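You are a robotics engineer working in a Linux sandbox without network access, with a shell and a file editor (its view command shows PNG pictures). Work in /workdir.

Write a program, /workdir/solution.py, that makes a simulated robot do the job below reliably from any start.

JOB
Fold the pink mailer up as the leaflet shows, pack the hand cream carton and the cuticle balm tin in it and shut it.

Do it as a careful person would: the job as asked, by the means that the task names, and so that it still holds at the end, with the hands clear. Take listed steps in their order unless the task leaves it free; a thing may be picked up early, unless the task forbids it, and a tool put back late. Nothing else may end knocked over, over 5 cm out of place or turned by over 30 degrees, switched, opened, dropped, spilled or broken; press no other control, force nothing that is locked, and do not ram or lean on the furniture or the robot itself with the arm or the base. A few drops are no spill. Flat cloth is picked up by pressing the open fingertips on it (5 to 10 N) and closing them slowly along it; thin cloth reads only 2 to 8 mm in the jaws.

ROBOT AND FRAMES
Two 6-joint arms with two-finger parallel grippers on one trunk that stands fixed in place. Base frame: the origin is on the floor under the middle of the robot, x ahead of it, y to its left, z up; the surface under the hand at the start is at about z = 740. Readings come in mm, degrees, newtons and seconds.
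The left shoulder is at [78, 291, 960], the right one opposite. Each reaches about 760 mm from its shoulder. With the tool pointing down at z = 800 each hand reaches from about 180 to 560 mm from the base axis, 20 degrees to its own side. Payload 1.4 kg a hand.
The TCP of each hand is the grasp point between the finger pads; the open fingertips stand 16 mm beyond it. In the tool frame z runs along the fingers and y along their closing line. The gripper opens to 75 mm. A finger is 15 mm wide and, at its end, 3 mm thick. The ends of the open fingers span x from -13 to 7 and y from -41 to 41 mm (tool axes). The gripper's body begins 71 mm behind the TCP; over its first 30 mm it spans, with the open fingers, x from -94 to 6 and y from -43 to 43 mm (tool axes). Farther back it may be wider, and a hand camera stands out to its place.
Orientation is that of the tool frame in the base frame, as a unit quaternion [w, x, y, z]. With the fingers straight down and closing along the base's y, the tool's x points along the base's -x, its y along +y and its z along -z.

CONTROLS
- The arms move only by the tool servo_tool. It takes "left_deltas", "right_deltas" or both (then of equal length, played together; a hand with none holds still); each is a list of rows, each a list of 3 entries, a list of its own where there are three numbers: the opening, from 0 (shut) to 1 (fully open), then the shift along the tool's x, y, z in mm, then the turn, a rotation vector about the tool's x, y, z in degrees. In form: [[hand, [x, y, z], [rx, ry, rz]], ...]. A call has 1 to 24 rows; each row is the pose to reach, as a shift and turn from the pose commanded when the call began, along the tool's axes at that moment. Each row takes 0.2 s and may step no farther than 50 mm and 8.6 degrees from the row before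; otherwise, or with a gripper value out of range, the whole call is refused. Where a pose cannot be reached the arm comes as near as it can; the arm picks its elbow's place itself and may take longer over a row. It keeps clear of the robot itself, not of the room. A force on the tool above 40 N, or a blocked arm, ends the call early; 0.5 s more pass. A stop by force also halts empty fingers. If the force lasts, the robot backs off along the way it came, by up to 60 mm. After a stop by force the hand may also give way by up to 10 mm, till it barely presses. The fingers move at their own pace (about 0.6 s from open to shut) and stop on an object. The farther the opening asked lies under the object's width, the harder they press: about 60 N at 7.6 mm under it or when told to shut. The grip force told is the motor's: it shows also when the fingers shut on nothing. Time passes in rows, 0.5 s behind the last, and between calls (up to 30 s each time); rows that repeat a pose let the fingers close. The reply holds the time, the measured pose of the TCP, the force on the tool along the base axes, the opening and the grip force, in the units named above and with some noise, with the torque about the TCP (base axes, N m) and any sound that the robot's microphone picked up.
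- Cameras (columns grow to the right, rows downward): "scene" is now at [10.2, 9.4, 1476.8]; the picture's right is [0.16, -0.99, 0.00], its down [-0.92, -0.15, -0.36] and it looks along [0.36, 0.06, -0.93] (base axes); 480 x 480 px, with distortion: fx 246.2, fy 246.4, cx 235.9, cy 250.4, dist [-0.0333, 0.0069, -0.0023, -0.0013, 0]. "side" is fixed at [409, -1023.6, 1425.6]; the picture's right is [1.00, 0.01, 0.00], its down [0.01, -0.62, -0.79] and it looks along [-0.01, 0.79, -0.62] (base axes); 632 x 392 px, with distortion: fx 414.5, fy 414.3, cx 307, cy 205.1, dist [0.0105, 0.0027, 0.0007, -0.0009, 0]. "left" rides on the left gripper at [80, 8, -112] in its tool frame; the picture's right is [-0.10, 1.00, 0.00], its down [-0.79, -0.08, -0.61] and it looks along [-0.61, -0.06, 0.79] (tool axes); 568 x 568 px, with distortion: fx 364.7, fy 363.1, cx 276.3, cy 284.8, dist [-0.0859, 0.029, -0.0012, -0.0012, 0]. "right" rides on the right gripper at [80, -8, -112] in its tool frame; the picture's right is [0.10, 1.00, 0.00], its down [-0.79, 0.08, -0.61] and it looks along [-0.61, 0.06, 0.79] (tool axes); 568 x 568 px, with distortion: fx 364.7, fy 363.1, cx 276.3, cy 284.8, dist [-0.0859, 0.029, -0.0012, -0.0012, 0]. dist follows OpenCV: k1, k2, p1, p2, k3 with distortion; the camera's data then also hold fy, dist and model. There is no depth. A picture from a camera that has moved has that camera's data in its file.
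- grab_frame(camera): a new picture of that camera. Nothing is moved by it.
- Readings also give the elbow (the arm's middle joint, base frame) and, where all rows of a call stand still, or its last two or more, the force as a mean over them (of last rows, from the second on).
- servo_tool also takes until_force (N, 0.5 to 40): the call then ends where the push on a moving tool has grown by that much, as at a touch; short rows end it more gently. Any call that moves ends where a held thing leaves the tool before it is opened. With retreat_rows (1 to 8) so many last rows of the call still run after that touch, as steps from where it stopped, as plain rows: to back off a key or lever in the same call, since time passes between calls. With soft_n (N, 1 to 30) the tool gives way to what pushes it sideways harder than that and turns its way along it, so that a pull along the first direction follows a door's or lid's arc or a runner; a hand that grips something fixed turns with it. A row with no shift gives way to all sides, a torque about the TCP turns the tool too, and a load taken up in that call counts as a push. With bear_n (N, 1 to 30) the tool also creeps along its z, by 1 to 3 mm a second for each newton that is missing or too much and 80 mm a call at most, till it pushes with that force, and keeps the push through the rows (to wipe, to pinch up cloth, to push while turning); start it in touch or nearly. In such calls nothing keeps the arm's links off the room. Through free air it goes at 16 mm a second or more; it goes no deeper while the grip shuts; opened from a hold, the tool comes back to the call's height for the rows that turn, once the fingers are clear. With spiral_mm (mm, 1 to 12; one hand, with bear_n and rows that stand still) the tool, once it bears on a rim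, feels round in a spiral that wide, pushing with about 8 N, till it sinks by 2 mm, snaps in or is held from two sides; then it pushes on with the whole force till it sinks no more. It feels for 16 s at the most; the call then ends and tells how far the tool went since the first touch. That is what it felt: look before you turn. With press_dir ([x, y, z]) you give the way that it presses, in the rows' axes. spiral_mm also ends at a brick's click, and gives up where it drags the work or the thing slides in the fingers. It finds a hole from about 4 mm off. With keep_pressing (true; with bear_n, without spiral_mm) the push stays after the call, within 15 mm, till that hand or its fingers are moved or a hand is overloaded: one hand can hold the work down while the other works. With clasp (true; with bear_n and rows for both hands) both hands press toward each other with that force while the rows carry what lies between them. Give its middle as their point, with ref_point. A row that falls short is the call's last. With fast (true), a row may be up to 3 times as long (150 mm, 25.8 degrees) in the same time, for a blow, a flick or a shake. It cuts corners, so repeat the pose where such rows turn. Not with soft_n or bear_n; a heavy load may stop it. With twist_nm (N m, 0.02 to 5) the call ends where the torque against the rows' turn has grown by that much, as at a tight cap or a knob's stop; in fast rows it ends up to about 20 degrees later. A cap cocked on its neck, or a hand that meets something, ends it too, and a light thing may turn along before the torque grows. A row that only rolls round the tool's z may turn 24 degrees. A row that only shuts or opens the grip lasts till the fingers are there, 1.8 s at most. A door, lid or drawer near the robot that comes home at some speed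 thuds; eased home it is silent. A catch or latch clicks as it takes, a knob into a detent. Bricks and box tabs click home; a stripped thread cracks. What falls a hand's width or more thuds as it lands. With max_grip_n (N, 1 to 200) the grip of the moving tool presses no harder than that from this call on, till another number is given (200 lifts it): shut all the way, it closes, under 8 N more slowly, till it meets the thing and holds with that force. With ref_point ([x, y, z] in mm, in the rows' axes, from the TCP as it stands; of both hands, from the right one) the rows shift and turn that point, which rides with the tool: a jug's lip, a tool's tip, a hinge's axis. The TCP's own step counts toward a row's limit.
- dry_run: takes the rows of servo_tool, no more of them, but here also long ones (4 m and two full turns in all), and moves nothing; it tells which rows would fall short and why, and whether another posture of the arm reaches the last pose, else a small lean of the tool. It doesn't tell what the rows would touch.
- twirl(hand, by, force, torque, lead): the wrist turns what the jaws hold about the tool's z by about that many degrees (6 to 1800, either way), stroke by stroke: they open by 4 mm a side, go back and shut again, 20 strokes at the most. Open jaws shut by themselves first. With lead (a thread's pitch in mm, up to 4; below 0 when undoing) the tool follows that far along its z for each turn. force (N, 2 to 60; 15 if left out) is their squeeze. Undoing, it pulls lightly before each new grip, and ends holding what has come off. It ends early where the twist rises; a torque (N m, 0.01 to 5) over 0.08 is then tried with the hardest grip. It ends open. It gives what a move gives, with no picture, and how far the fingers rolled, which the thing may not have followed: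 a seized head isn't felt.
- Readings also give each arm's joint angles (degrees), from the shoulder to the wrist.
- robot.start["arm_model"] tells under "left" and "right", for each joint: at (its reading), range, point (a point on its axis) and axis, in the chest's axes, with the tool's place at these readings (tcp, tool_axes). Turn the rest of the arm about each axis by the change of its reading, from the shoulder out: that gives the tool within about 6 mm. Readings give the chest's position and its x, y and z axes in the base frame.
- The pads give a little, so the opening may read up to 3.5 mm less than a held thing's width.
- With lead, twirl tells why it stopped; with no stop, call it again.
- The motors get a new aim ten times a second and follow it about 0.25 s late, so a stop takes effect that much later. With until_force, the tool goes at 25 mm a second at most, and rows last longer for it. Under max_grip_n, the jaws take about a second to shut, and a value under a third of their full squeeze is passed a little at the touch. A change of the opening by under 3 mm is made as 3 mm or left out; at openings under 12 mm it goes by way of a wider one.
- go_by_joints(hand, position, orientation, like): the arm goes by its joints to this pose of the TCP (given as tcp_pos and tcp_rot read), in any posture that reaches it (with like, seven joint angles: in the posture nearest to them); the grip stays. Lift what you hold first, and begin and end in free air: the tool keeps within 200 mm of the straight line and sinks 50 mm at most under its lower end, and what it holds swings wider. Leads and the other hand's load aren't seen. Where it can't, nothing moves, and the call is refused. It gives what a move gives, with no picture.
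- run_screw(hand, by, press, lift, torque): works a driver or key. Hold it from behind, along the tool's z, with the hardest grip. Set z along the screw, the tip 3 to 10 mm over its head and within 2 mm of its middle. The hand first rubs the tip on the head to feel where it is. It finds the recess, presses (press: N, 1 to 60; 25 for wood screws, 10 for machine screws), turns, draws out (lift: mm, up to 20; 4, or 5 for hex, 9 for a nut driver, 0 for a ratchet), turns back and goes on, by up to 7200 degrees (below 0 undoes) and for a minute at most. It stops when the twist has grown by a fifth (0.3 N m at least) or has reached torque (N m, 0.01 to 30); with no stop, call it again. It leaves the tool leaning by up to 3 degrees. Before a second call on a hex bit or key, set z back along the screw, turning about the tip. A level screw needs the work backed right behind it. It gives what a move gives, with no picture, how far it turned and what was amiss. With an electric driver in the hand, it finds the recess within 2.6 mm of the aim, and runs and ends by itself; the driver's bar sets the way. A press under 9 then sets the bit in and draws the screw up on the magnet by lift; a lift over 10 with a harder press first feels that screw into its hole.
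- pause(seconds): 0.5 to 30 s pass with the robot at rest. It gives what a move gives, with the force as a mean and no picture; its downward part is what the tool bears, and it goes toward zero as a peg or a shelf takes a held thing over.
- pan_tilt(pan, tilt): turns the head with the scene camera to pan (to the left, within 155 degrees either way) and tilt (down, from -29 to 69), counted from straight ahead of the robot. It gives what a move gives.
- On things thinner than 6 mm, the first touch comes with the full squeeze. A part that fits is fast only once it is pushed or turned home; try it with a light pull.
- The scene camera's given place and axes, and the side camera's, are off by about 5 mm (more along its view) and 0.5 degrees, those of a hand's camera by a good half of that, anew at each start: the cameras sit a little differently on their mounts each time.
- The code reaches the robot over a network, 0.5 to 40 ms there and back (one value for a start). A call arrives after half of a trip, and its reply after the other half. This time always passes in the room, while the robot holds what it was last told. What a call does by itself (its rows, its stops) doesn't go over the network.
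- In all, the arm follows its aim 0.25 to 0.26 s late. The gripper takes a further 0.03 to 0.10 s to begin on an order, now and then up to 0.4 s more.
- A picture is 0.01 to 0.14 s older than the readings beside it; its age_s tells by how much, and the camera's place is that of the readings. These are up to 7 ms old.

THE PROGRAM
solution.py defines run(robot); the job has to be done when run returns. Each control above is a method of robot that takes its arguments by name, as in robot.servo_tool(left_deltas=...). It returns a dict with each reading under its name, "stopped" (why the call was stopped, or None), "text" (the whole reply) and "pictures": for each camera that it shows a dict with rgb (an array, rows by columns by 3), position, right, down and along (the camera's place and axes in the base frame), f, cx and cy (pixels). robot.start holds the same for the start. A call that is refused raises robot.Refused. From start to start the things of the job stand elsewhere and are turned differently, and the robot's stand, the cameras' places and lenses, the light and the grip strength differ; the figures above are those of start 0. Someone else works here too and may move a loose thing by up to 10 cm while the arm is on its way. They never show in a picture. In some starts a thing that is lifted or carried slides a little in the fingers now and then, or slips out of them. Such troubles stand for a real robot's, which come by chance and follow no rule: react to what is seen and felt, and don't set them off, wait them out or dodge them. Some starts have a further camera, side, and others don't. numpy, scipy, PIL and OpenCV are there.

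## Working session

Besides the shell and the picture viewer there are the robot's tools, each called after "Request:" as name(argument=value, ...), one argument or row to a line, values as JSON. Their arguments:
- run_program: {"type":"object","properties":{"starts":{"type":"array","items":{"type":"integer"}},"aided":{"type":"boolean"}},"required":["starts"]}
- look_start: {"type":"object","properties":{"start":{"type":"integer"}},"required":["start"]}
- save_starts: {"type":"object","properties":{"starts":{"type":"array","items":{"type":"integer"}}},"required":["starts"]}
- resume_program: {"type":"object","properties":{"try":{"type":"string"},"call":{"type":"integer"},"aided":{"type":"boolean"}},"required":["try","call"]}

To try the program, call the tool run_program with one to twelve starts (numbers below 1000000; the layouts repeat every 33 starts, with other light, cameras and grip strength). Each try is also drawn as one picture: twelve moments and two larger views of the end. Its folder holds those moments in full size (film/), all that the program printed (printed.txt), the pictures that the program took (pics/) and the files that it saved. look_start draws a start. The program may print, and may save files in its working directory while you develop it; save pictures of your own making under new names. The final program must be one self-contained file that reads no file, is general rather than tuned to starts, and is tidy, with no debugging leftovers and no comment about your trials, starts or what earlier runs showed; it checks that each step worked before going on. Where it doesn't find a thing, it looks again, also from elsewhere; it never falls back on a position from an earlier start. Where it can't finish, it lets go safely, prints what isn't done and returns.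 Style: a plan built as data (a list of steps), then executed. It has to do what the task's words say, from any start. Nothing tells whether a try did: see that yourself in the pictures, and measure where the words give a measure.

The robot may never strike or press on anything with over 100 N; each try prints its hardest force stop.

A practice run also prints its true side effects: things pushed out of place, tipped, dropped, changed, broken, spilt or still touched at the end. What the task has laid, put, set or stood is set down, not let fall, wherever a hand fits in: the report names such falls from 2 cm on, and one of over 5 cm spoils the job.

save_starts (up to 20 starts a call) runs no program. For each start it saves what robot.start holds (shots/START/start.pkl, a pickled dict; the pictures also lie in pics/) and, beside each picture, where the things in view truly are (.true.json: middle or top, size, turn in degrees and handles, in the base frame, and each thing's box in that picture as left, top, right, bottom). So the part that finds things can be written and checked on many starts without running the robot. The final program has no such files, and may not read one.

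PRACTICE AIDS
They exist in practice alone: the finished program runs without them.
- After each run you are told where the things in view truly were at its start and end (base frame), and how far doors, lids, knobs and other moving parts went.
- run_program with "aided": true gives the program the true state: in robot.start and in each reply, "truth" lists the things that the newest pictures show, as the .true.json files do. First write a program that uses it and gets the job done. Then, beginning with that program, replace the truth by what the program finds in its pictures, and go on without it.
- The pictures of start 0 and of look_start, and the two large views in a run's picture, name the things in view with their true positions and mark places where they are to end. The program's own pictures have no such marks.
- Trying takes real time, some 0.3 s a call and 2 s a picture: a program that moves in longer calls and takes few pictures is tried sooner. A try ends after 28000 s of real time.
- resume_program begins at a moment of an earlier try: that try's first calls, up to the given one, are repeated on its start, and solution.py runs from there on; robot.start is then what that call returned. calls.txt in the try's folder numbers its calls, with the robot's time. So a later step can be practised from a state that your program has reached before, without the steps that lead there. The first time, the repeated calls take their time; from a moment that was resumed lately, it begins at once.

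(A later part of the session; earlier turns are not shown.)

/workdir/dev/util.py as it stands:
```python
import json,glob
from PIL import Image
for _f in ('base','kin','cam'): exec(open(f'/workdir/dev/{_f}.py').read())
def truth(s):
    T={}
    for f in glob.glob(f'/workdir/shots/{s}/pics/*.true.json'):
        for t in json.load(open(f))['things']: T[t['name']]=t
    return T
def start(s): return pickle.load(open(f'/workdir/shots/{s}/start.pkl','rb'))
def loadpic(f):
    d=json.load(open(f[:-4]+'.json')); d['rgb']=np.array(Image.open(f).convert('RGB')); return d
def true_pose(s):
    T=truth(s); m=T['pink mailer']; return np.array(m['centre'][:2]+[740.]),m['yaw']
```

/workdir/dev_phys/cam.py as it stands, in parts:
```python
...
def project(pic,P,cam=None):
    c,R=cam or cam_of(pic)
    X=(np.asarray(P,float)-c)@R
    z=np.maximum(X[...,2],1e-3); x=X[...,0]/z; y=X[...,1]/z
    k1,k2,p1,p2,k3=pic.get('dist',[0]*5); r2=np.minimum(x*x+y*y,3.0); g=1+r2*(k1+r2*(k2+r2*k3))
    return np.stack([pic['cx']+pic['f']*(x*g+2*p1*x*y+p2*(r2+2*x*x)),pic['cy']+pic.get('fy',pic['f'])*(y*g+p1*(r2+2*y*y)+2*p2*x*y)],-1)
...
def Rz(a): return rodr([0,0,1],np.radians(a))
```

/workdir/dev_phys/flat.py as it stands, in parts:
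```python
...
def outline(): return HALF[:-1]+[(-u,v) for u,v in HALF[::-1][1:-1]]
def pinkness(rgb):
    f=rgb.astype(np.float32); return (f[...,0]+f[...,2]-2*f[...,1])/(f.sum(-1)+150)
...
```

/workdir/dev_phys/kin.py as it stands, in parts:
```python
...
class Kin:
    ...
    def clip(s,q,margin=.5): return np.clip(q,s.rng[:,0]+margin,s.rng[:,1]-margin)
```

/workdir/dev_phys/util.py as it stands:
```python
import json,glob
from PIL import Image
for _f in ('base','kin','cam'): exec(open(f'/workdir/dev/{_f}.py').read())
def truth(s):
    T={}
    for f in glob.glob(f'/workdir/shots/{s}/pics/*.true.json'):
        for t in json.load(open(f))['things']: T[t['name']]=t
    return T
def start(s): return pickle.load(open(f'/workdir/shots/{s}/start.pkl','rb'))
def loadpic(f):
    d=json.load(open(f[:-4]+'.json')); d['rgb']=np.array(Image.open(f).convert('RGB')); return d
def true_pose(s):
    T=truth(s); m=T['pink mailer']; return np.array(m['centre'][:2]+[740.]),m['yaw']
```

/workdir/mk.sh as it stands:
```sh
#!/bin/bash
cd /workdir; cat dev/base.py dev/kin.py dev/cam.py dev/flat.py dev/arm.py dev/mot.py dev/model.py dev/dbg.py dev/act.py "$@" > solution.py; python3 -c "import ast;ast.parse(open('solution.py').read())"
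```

View /workdir/v.png

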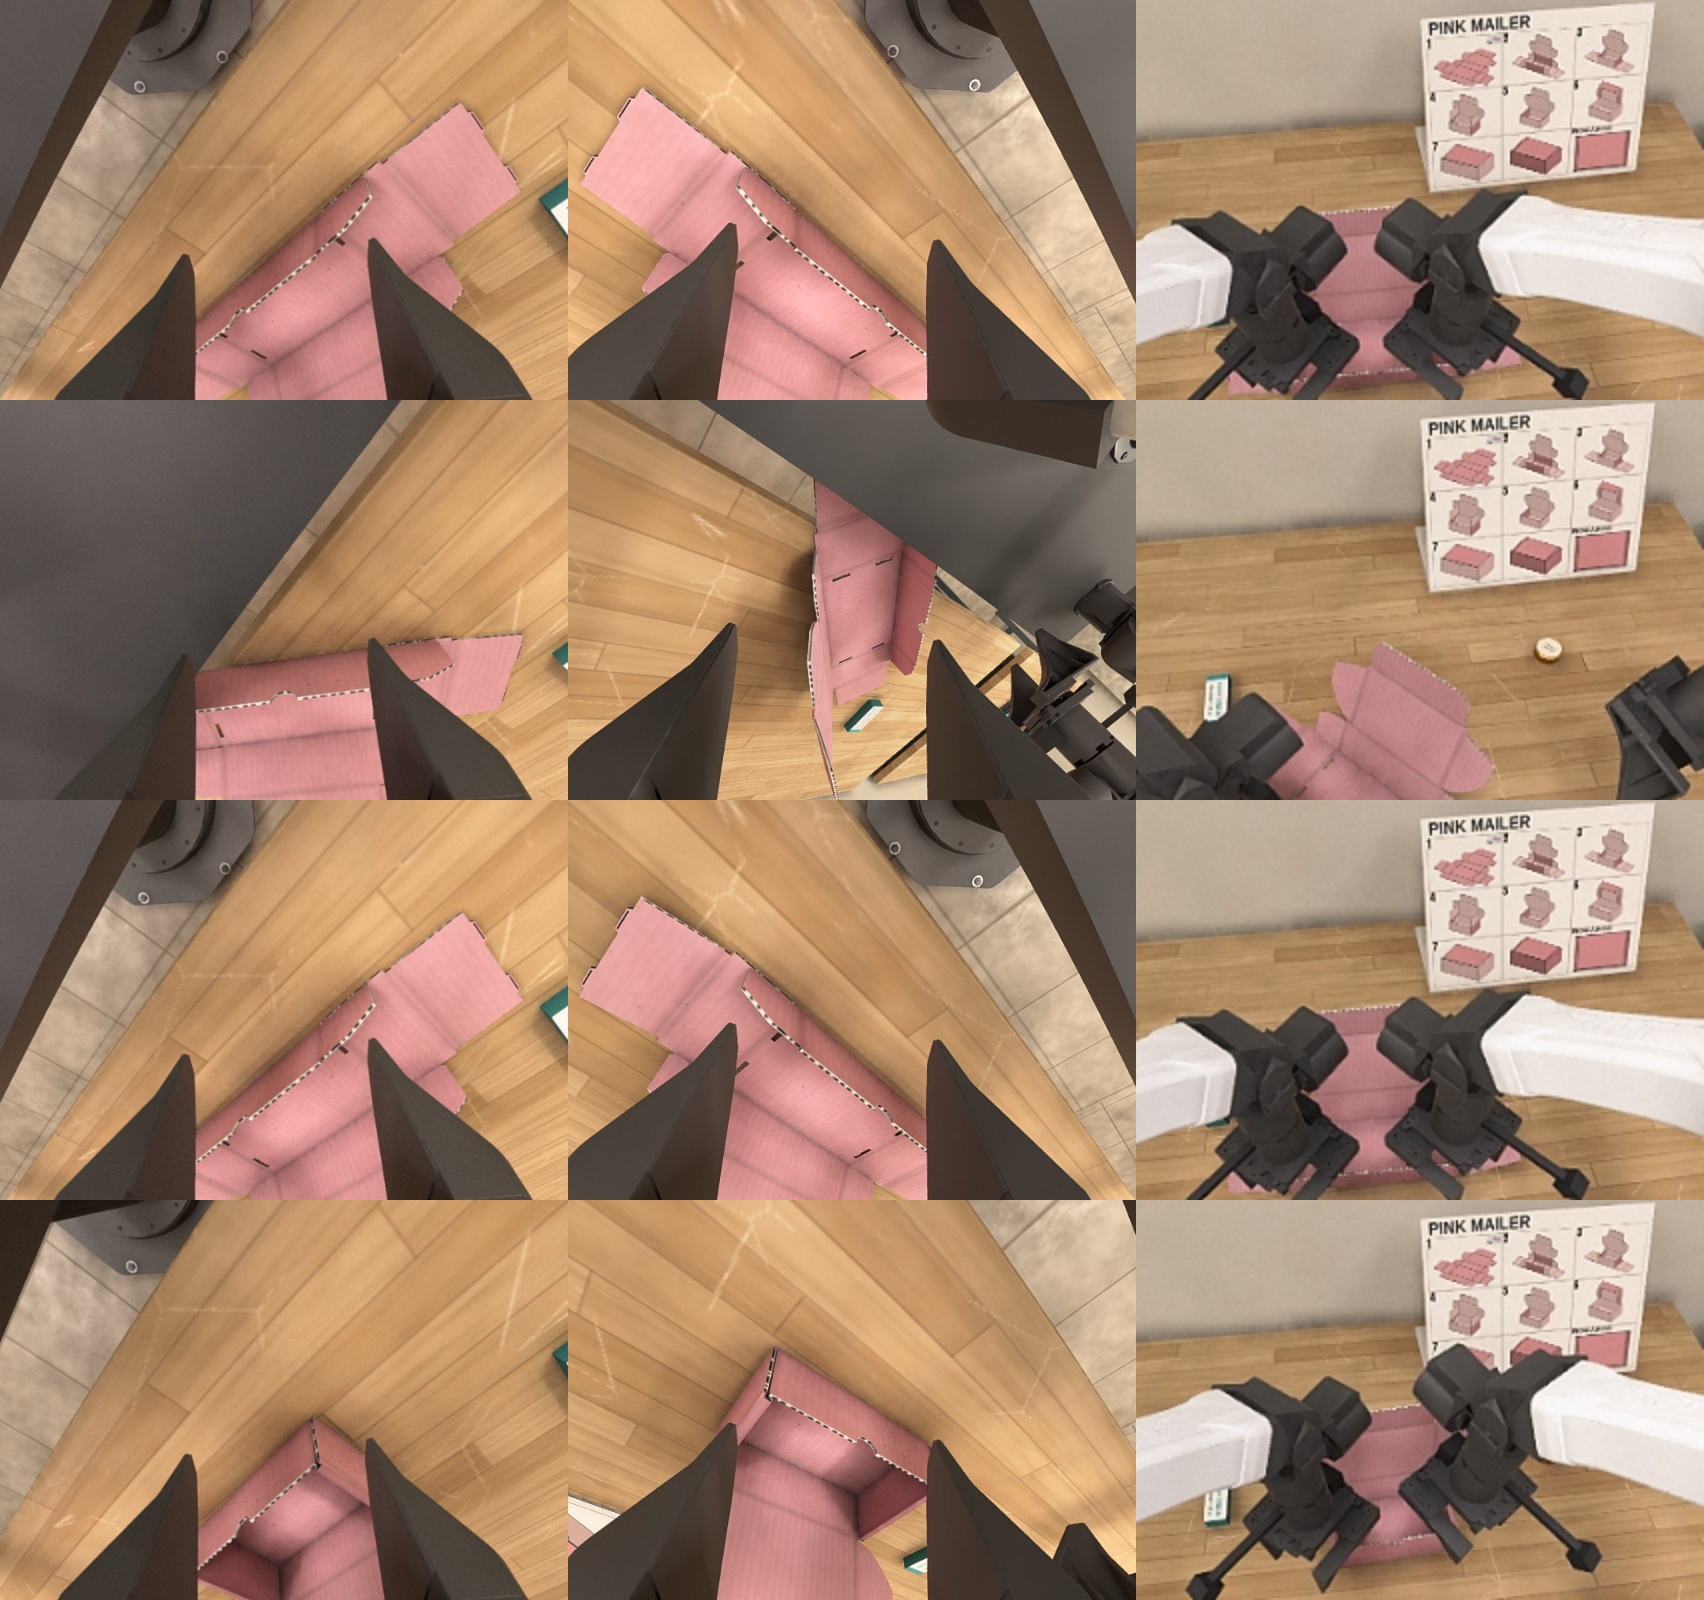

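```bash
cd /workdir
cat > /tmp/t.py <<'E'
exec(open('/workdir/dev/util.py').read()); exec(open('/workdir/dev/flat.py').read())
np.set_printoptions(precision=3)
for s in list(range(0,33,2))+[3,7,23]:
    st=start(s); pic=st['pictures']['scene']; o,yaw=true_pose(s); f=pic['rgb'].astype(np.float32)
    pk=pinkness(pic['rgb']); ye=(f[...,0]-f[...,2])/(f.sum(-1)+30)
    m=np.zeros((480,480),np.uint8); px=project(pic,np.c_[outline(),np.zeros(len(outline()))]@Rz(yaw).T+o); cv2.fillPoly(m,[px.astype(np.int32)],1)
    inn=cv2.erode(m,np.ones((5,5)))>0; ring=(cv2.dilate(m,np.ones((21,21)))>0)&(cv2.dilate(m,np.ones((5,5)))==0); br=f.mean(-1)>80
    q=lambda a,k:np.percentile(a[k],[15,50,85])
    wall=np.zeros_like(inn); wall[30:60,200:260]=1; fl=np.zeros_like(inn); fl[400:470,20:120]=1
    print(s,'pink',q(pk,inn&br),q(pk,ring&br),'wall %.3f'%np.median(pk[wall]),'| yellow card %.2f'%np.median(ye[inn&br]),q(ye,ring&br),'wall %.2f floor %.2f'%(np.median(ye[wall]),np.median(ye[fl])))
E
python3 /tmp/t.py | sed 's/  */ /g; s/\[ /[/g'
```

```text
0 pink [0.097 0.101 0.104] [-0.004 0. 0.006] wall 0.003 | yellow card 0.12 [0.18 0.193 0.206] wall 0.07 floor 0.08
2 pink [0.074 0.081 0.085] [-0.029 -0.023 -0.016] wall -0.021 | yellow card 0.10 [0.16 0.173 0.186] wall 0.05 floor 0.06
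4 pink [0.08 0.085 0.089] [-0.023 -0.017 -0.01 ] wall -0.017 | yellow card 0.13 [0.186 0.196 0.209] wall 0.07 floor 0.09
6 pink [0.08 0.084 0.087] [-0.018 -0.015 -0.009] wall -0.014 | yellow card 0.12 [0.163 0.187 0.201] wall 0.07 floor 0.08
8 pink [0.081 0.087 0.09 ] [-0.016 -0.012 -0.005] wall -0.014 | yellow card 0.12 [0.163 0.181 0.197] wall 0.07 floor 0.03
10 pink [0.067 0.074 0.078] [-0.034 -0.03 -0.02 ] wall -0.029 | yellow card 0.12 [0.181 0.194 0.21 ] wall 0.08 floor 0.09
12 pink [0.074 0.079 0.085] [-0.028 -0.021 -0.012] wall -0.020 | yellow card 0.11 [0.126 0.179 0.195] wall 0.06 floor 0.08
14 pink [0.082 0.087 0.09 ] [-0.02 -0.016 -0.009] wall -0.015 | yellow card 0.12 [0.184 0.194 0.209] wall 0.07 floor 0.08
16 pink [0.084 0.087 0.09 ] [-0.02 -0.016 -0.009] wall -0.013 | yellow card 0.11 [0.17 0.181 0.197] wall 0.06 floor 0.08
18 pink [0.074 0.078 0.083] [-0.03 -0.025 -0.019] wall -0.022 | yellow card 0.10 [0.16 0.172 0.185] wall 0.05 floor 0.07
20 pink [0.082 0.088 0.092] [-0.021 -0.015 -0.005] wall -0.014 | yellow card 0.11 [0.118 0.171 0.187] wall 0.06 floor 0.07
22 pink [0.083 0.087 0.09 ] [-0.019 -0.015 -0.007] wall -0.014 | yellow card 0.11 [0.158 0.174 0.189] wall 0.06 floor 0.05
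24 pink [0.056 0.073 0.081] [-0.026 -0.022 -0.018] wall -0.023 | yellow card 0.14 [0.206 0.217 0.234] wall 0.10 floor 0.11
26 pink [0.078 0.082 0.086] [-0.023 -0.017 -0.011] wall -0.019 | yellow card 0.12 [0.18 0.191 0.207] wall 0.07 floor 0.08
28 pink [0.081 0.087 0.091] [-0.021 -0.015 -0.004] wall -0.014 | yellow card 0.11 [0.118 0.177 0.192] wall 0.06 floor 0.07
30 pink [0.085 0.089 0.092] [-0.015 -0.011 -0.002] wall -0.010 | yellow card 0.14 [0.142 0.203 0.218] wall 0.09 floor 0.05
32 pink [0.092 0.096 0.099] [-0.01 -0.007 -0.002] wall -0.004 | yellow card 0.11 [0.168 0.18 0.193] wall 0.06 floor 0.02
3 pink [0.078 0.083 0.086] [-0.023 -0.017 -0.009] wall -0.020 | yellow card 0.14 [0.145 0.209 0.226] wall 0.09 floor 0.05
7 pink [0.092 0.095 0.098] [-0.007 -0.002 0.006] wall -0.024 | yellow card 0.16 [0.15 0.217 0.234] wall 0.08 floor 0.07
23 pink [0.095 0.1 0.102] [-0.003 0. 0.003] wall -0.004 | yellow card 0.15 [0.208 0.218 0.233] wall 0.10 floor 0.05
```

```bash
cd /workdir; for r in 020 023 035 036 037 038 039 040 045 048 050; do echo "--- $r"; sed -n '/^def run/,$p' runs/${r}_start*32*/solution.py | cut -c1-330; done; echo; cut -c1-150 runs/036_start32/printed.txt | grep -v '^ *!!' | head -n 24
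```

```text
--- 020
def run(robot):
    B,ex=load(robot,'019_start32/state_a.pkl'); bp=ex['bp']; f=F(bp)
    P=7; mu=.6
    pts={'left':(-116,-88,3),'right':(116,88,3)}
    for h in HANDS:
        p=f.P(*pts[h]); 
        if h=='left': B.move(left=[W(p+[0,0,40],radial(h,p),0)])
        else: B.jump(h,p+[0,0,40],radial(h,p))
    B.move(**{h:[W(f.P(*pts[h])+[0,0,4],w=0),W(f.P(*pts[h]),f=[0,0,-P])] for h in HANDS}); show(B,f,'down')
    goal=np.array([370,30,-180.]); ks=np.linspace(0,1,10)
    for k0,k1 in zip(ks[:-1],ks[1:]):
        f0=F(bp+(goal-bp)*k0); f1=F(bp+(goal-bp)*k1); ways={}
        for h in HANDS:
            a,b=f0.P(*pts[h]),f1.P(*pts[h]); Fo=np.array([0,0,-P])+mu*P*unit(b-a)
            ways[h]=([W(f=Fo)] if k0==0 else [])+[W(b,radial(h,b),f=Fo)]
        B.move(step=15,**ways)
        if round(k1*9)%3==0: show(B,f1,'drag'); print(bp+(goal-bp)*k1,tpose(B))
    B.move(**{h:[W(*B.tip(h),f=[0,0,0]),W(B.tip(h)[0]+[0,0,40])] for h in HANDS})
    bp=tpose(B); save(B,'a',bp=bp)
--- 023
def run(robot):
    B,f,bp=begin(robot,32)
    for h in HANDS: p=[330,SIDE[h]*200,850]; B.jump(h,p,radial(h,p))
    goal=np.array([350,70,-180.])
    for k in range(4):
        goal[2]=bp[2]+wrap(goal[2]-bp[2])
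        if np.abs(goal-bp).max()<6: break
        drag(B,bp,goal); bp=tpose(B)
    save(B,'a',bp=bp)
--- 035
def run(robot):
    B,ex=load(robot,'034_start32/state_a.pkl'); bp=np.array([351,67.8,-178.7]); f=F(bp)
    C=Crease(f,(35,-56.5),(0,-1))
    fold_back(B,f)
    B.move(left=unhold(B,'left',100)+[via(B,'left',f.P(0,-120,130),C.R(15,10),75)]); angles(B,'side','scene','left','right')
    save(B,'b',bp=bp)
--- 036
def run(robot):
    B,ex=load(robot,'023_start32/state_a.pkl'); bp=ex['bp']; f=F(bp)
    C=Crease(f,(35,-56.5),(0,-1))
    B.move(left=[W(C.P(0,30,60),C.R(2),75)],right=[W(f.P(0,100,60),C.R(-30,12),0)])
    bp=locate(B,'left',bp); f=F(bp); C=Crease(f,(35,-56.5),(0,-1))
    B.move(right=[W(f.P(0,180,60))])
    edge_lift(B,'left',C,62.5); angles(B,'side')
    B.move(left=[W(C.P(0,70,90),C.R(30,5),0)]); bp=locate(B,'right',bp,{'front':15}); f=F(bp)
    fold_front(B,f); T=Crease(f,(20,229.2),(0,1))
    B.move(right=unhold(B,'right')+[W(T.P(0,30,60),T.R(2),75)])
    bp=locate(B,'right',bp,{'front':140}); f=F(bp); T=Crease(f,(20,229.2),(0,1))
    edge_lift(B,'right',T,56); angles(B,'side')
    B.move(right=[W(T.P(0,70,90),T.R(30,5),0)])
    save(B,'a',bp=bp)
    fold_back(B,f)
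    B.move(left=[via(B,'left',f.P(0,-120,130),C.R(15,10),75)]); angles(B,'side','scene','left','right')
    save(B,'b',bp=bp)
--- 037
def run(robot):
    B,ex=load(robot,'036_start32/state_b.pkl'); x=np.r_[350.9,41.8,182.3,83,80,0,19,np.zeros(12)]; goal=np.array([395,0,270.])
    x=tell(B,carry(B,x,goal)); x=tell(B,carry(B,x,goal))
    x=snap(B,x,'A'); save(B,'a',x=x)
    for h,k,d in (('left',-1,5),('right',1,11)):
        C=Crease(F(x),(k*163.1,-8),(k,0)); B.move(**{h:[W(C.P(0,30,110),C.R(2),75),W(C.P(0,30,40))]})
        edge_lift(B,h,C,60,d,45); x=tell(B,x)
        B.move(**{h:[W(C.P(0,30,120),C.R(2,5))]}); x=snap(B,x,h)
    save(B,'b',x=x)
--- 038
def run(robot):
    B,ex=load(robot,'037_start32/state_a.pkl'); B.x=x=ex['x']
    for h,k,d in (('left',-1,5),('right',1,11)):
        C=Crease(F(x),(k*163.1,-20),(k,0)); B.move(**{h:[W(C.P(0,30,110),C.R(2,18),75),W(C.P(0,30,40))]})
        edge_lift(B,h,C,60,d,42,18); x=tell(B,x)
        B.move(**{h:[W(C.P(0,30,120),C.R(2,18))]}); x=snap(B,x,h)
    save(B,'b',x=x)
--- 039
def run(robot):
    B,ex=load(robot,'038_start32/state_b.pkl'); B.x=ex['x']; f=F(B.x)
    B.move(right=[via(B,'right',f.P(200,-60,130),slant(f,1,30,30),0)],kw=dict(max_grip_n=200))
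    B.move(left=hold_floor(B,'left',f))
    fold_ear(B,'right','front'); fold_ear(B,'right','back'); save(B,'a',x=B.x)
    B.move(left=unhold(B,'left',110)); snap(B,B.x,'ears')
--- 040
def run(robot):
    B,ex=load(robot,'039_start32/state_a.pkl'); B.x=ex['x']; f=F(B.x)
    B.move(right=[W(f.P(190,0,120))]); nudge_walls(B,'right'); fold_side(B,'right'); snap(B,B.x,'side'); save(B,'b',x=B.x)
--- 045
def run(robot):
    B,ex=load(robot,'044_start32/state_a.pkl'); B.x=ex['x']; B.x[:3]=424.9,-22.2,274.3; put(B.x,right_top=90,right_inner=90,front=88,back=88); f=F(B.x)
    B.move(right=[W(w=50,n=2),W(f.P(90,-20,110))],kw=dict(max_grip_n=200)); B.x=tell(B,B.x)
    B.move(right=[look_way(B,'right',f.P(130,0,0))])
    lift_side(B,'left'); f=F(B.x)
    B.move(right=hold_floor(B,'right',f,u=28),kw=dict(max_grip_n=200))
    fold_ear(B,'left','front'); fold_ear(B,'left','back'); save(B,'a',x=B.x)
    B.move(left=[W(f.P(-190,0,120))]); fold_side(B,'left')
    B.move(right=unhold(B,'right',50)+[W(f.P(50,-70,110))]); B.x=snap(B,B.x,'tray')
    save(B,'b',x=B.x)
--- 048
def run(robot):
    B,ex=load(robot,'045_start32/state_a.pkl'); B.x=ex['x']; f=F(B.x)
    B.move(left=[W(f.P(-190,0,120))]); fold_side(B,'left')
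    B.move(right=unhold(B,'right',50)+[W(f.P(50,-70,110))]); B.x=snap(B,B.x,'tray')
    save(B,'b',x=B.x)
--- 050
def run(robot):
    B,ex=load(robot,'048_start32/state_b.pkl'); B.x=ex['x']; f=F(B.x)
    B.move(**{h:[W(f.P(UK[h]*220,-100,150),radial(h,f.P(UK[h]*220,-100,150),10))] for h in HANDS})
    B.jump('right',*B.goal['right'])
    z=pick(B,'left',(510.9,252.8),2,36); pack(B,'left',-33,z,36)
    z=pick(B,'right',(546.9,-320.2),0,49); pack(B,'right',25,z,49); B.x=tell(B,B.x); f=F(B.x); save(B,'a',x=B.x)
    for h,u,z in (('right',-33,23),('left',25,21)):
        o=OTHER[h]; f=F(B.x); B.move(**{o:hold_item(B,o,f,u,z)},kw=dict(max_grip_n=200)); fold_wing(B,h)
        B.move(**{o:unhold(B,o,110)+[W(f.P(UK[o]*160,-100,130))],h:[W(),W(f.P(UK[h]*200,-60,140))]})
    B.x=tell(B,B.x); save(B,'b',x=B.x)

13 locate left [-2.8 -0.2 -0.1] [1.2 0.9 0.2] [0.  0.  0.1 0.1 0.1 0. ] 104 140
  lift left 0.1 54.7 67.70013573786615
19   TRUE [351.0, 63.0, 742.0] -179.0 0 {'front wall': 15}
21 locate right [ 2.1 -0.6 -0.2] [1.3 1.  0.3] [-0.   0.   0.1  0.3  0.3  0. ] 115 145
24   TRUE [351.0, 63.0, 741.0] -179.0 0 {'front wall': 138, 'Lfront ear': -7, 'Rfront ear': -7}
24  l at [ -2.3 -34.8  21.3] err [ -2.3 -10.   -8.1] rot [-2.4 -1.8 -1.3] F [ -1.3   3.2 -12. ] w 0.0 g 42.8 r at [-3.7 35.2  1.8] err [ 1.3  3.2 -1.2
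26 locate right [ 2.  -1.8  0.2] [1.3 0.9 0.2] [-0.   0.   0.7 -0.1 -0.6  0. ] 82 142
  lift right 14.9 52.9 61.181253947007185
33   TRUE [351.0, 62.0, 741.0] -179.0 0 {'front wall': 139, 'tuck flap': 17, 'Lfront ear': -6, 'Rfront ear': -6}
SAVED a call 34
37   TRUE [351.0, 62.0, 741.0] -179.0 0 {'front wall': 139, 'tuck flap': 23, 'lid': 10, 'back wall': 108, 'Lfront ear': -6, 'Rfront ear': -6}
40   TRUE [351.0, 61.0, 741.0] -179.0 0 {'front wall': 139, 'lid': 1, 'Lfront ear': -6, 'Rfront ear': -6, 'back wall': 57, 'tuck flap': 19}
43   TRUE [351.0, 61.0, 741.0] -179.0 0 {'front wall': 139, 'back wall': 138, 'lid': 1, 'tuck flap': 19, 'Lfront ear': -6, 'Rback ear': -4, 'Rfront ea
45   TRUE [351.0, 61.0, 741.0] -179.0 0 {'front wall': 139, 'back wall': 141, 'lid': 1, 'tuck flap': 19, 'Rback ear': -11, 'Lfront ear': -7, 'Rfront e
45  l at [ -0.1 -35.7  20.2] err [-2.  -8.9 -9.2] rot [-2.3 -1.5 -1.2] F [ -0.2   2.7 -12.2] w 0.0 g 42.9 r at [ 1.4 20.9 31.2] err [ 1.4 -0.7 -0.6] r
47   TRUE [351.0, 61.0, 741.0] -179.0 0 {'front wall': 139, 'back wall': 82, 'Lfront ear': -7, 'Rfront ear': -7, 'Lback ear': -1, 'Rback ear': -1}
49   TRUE [350.0, 37.0, 742.0] -178.0 0 {'back wall': 80, 'front wall': 83, 'tuck flap': 19, 'Rback ear': -1, 'Lback ear': -1, 'Lfront ear': -1, 'Rfro
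54   TRUE [350.0, 37.0, 742.0] -178.0 0 {'back wall': 80, 'front wall': 83, 'tuck flap': 19, 'Rback ear': -1, 'Lback ear': -1, 'Lfront ear': -1, 'Rfro
SAVED b call 54
```

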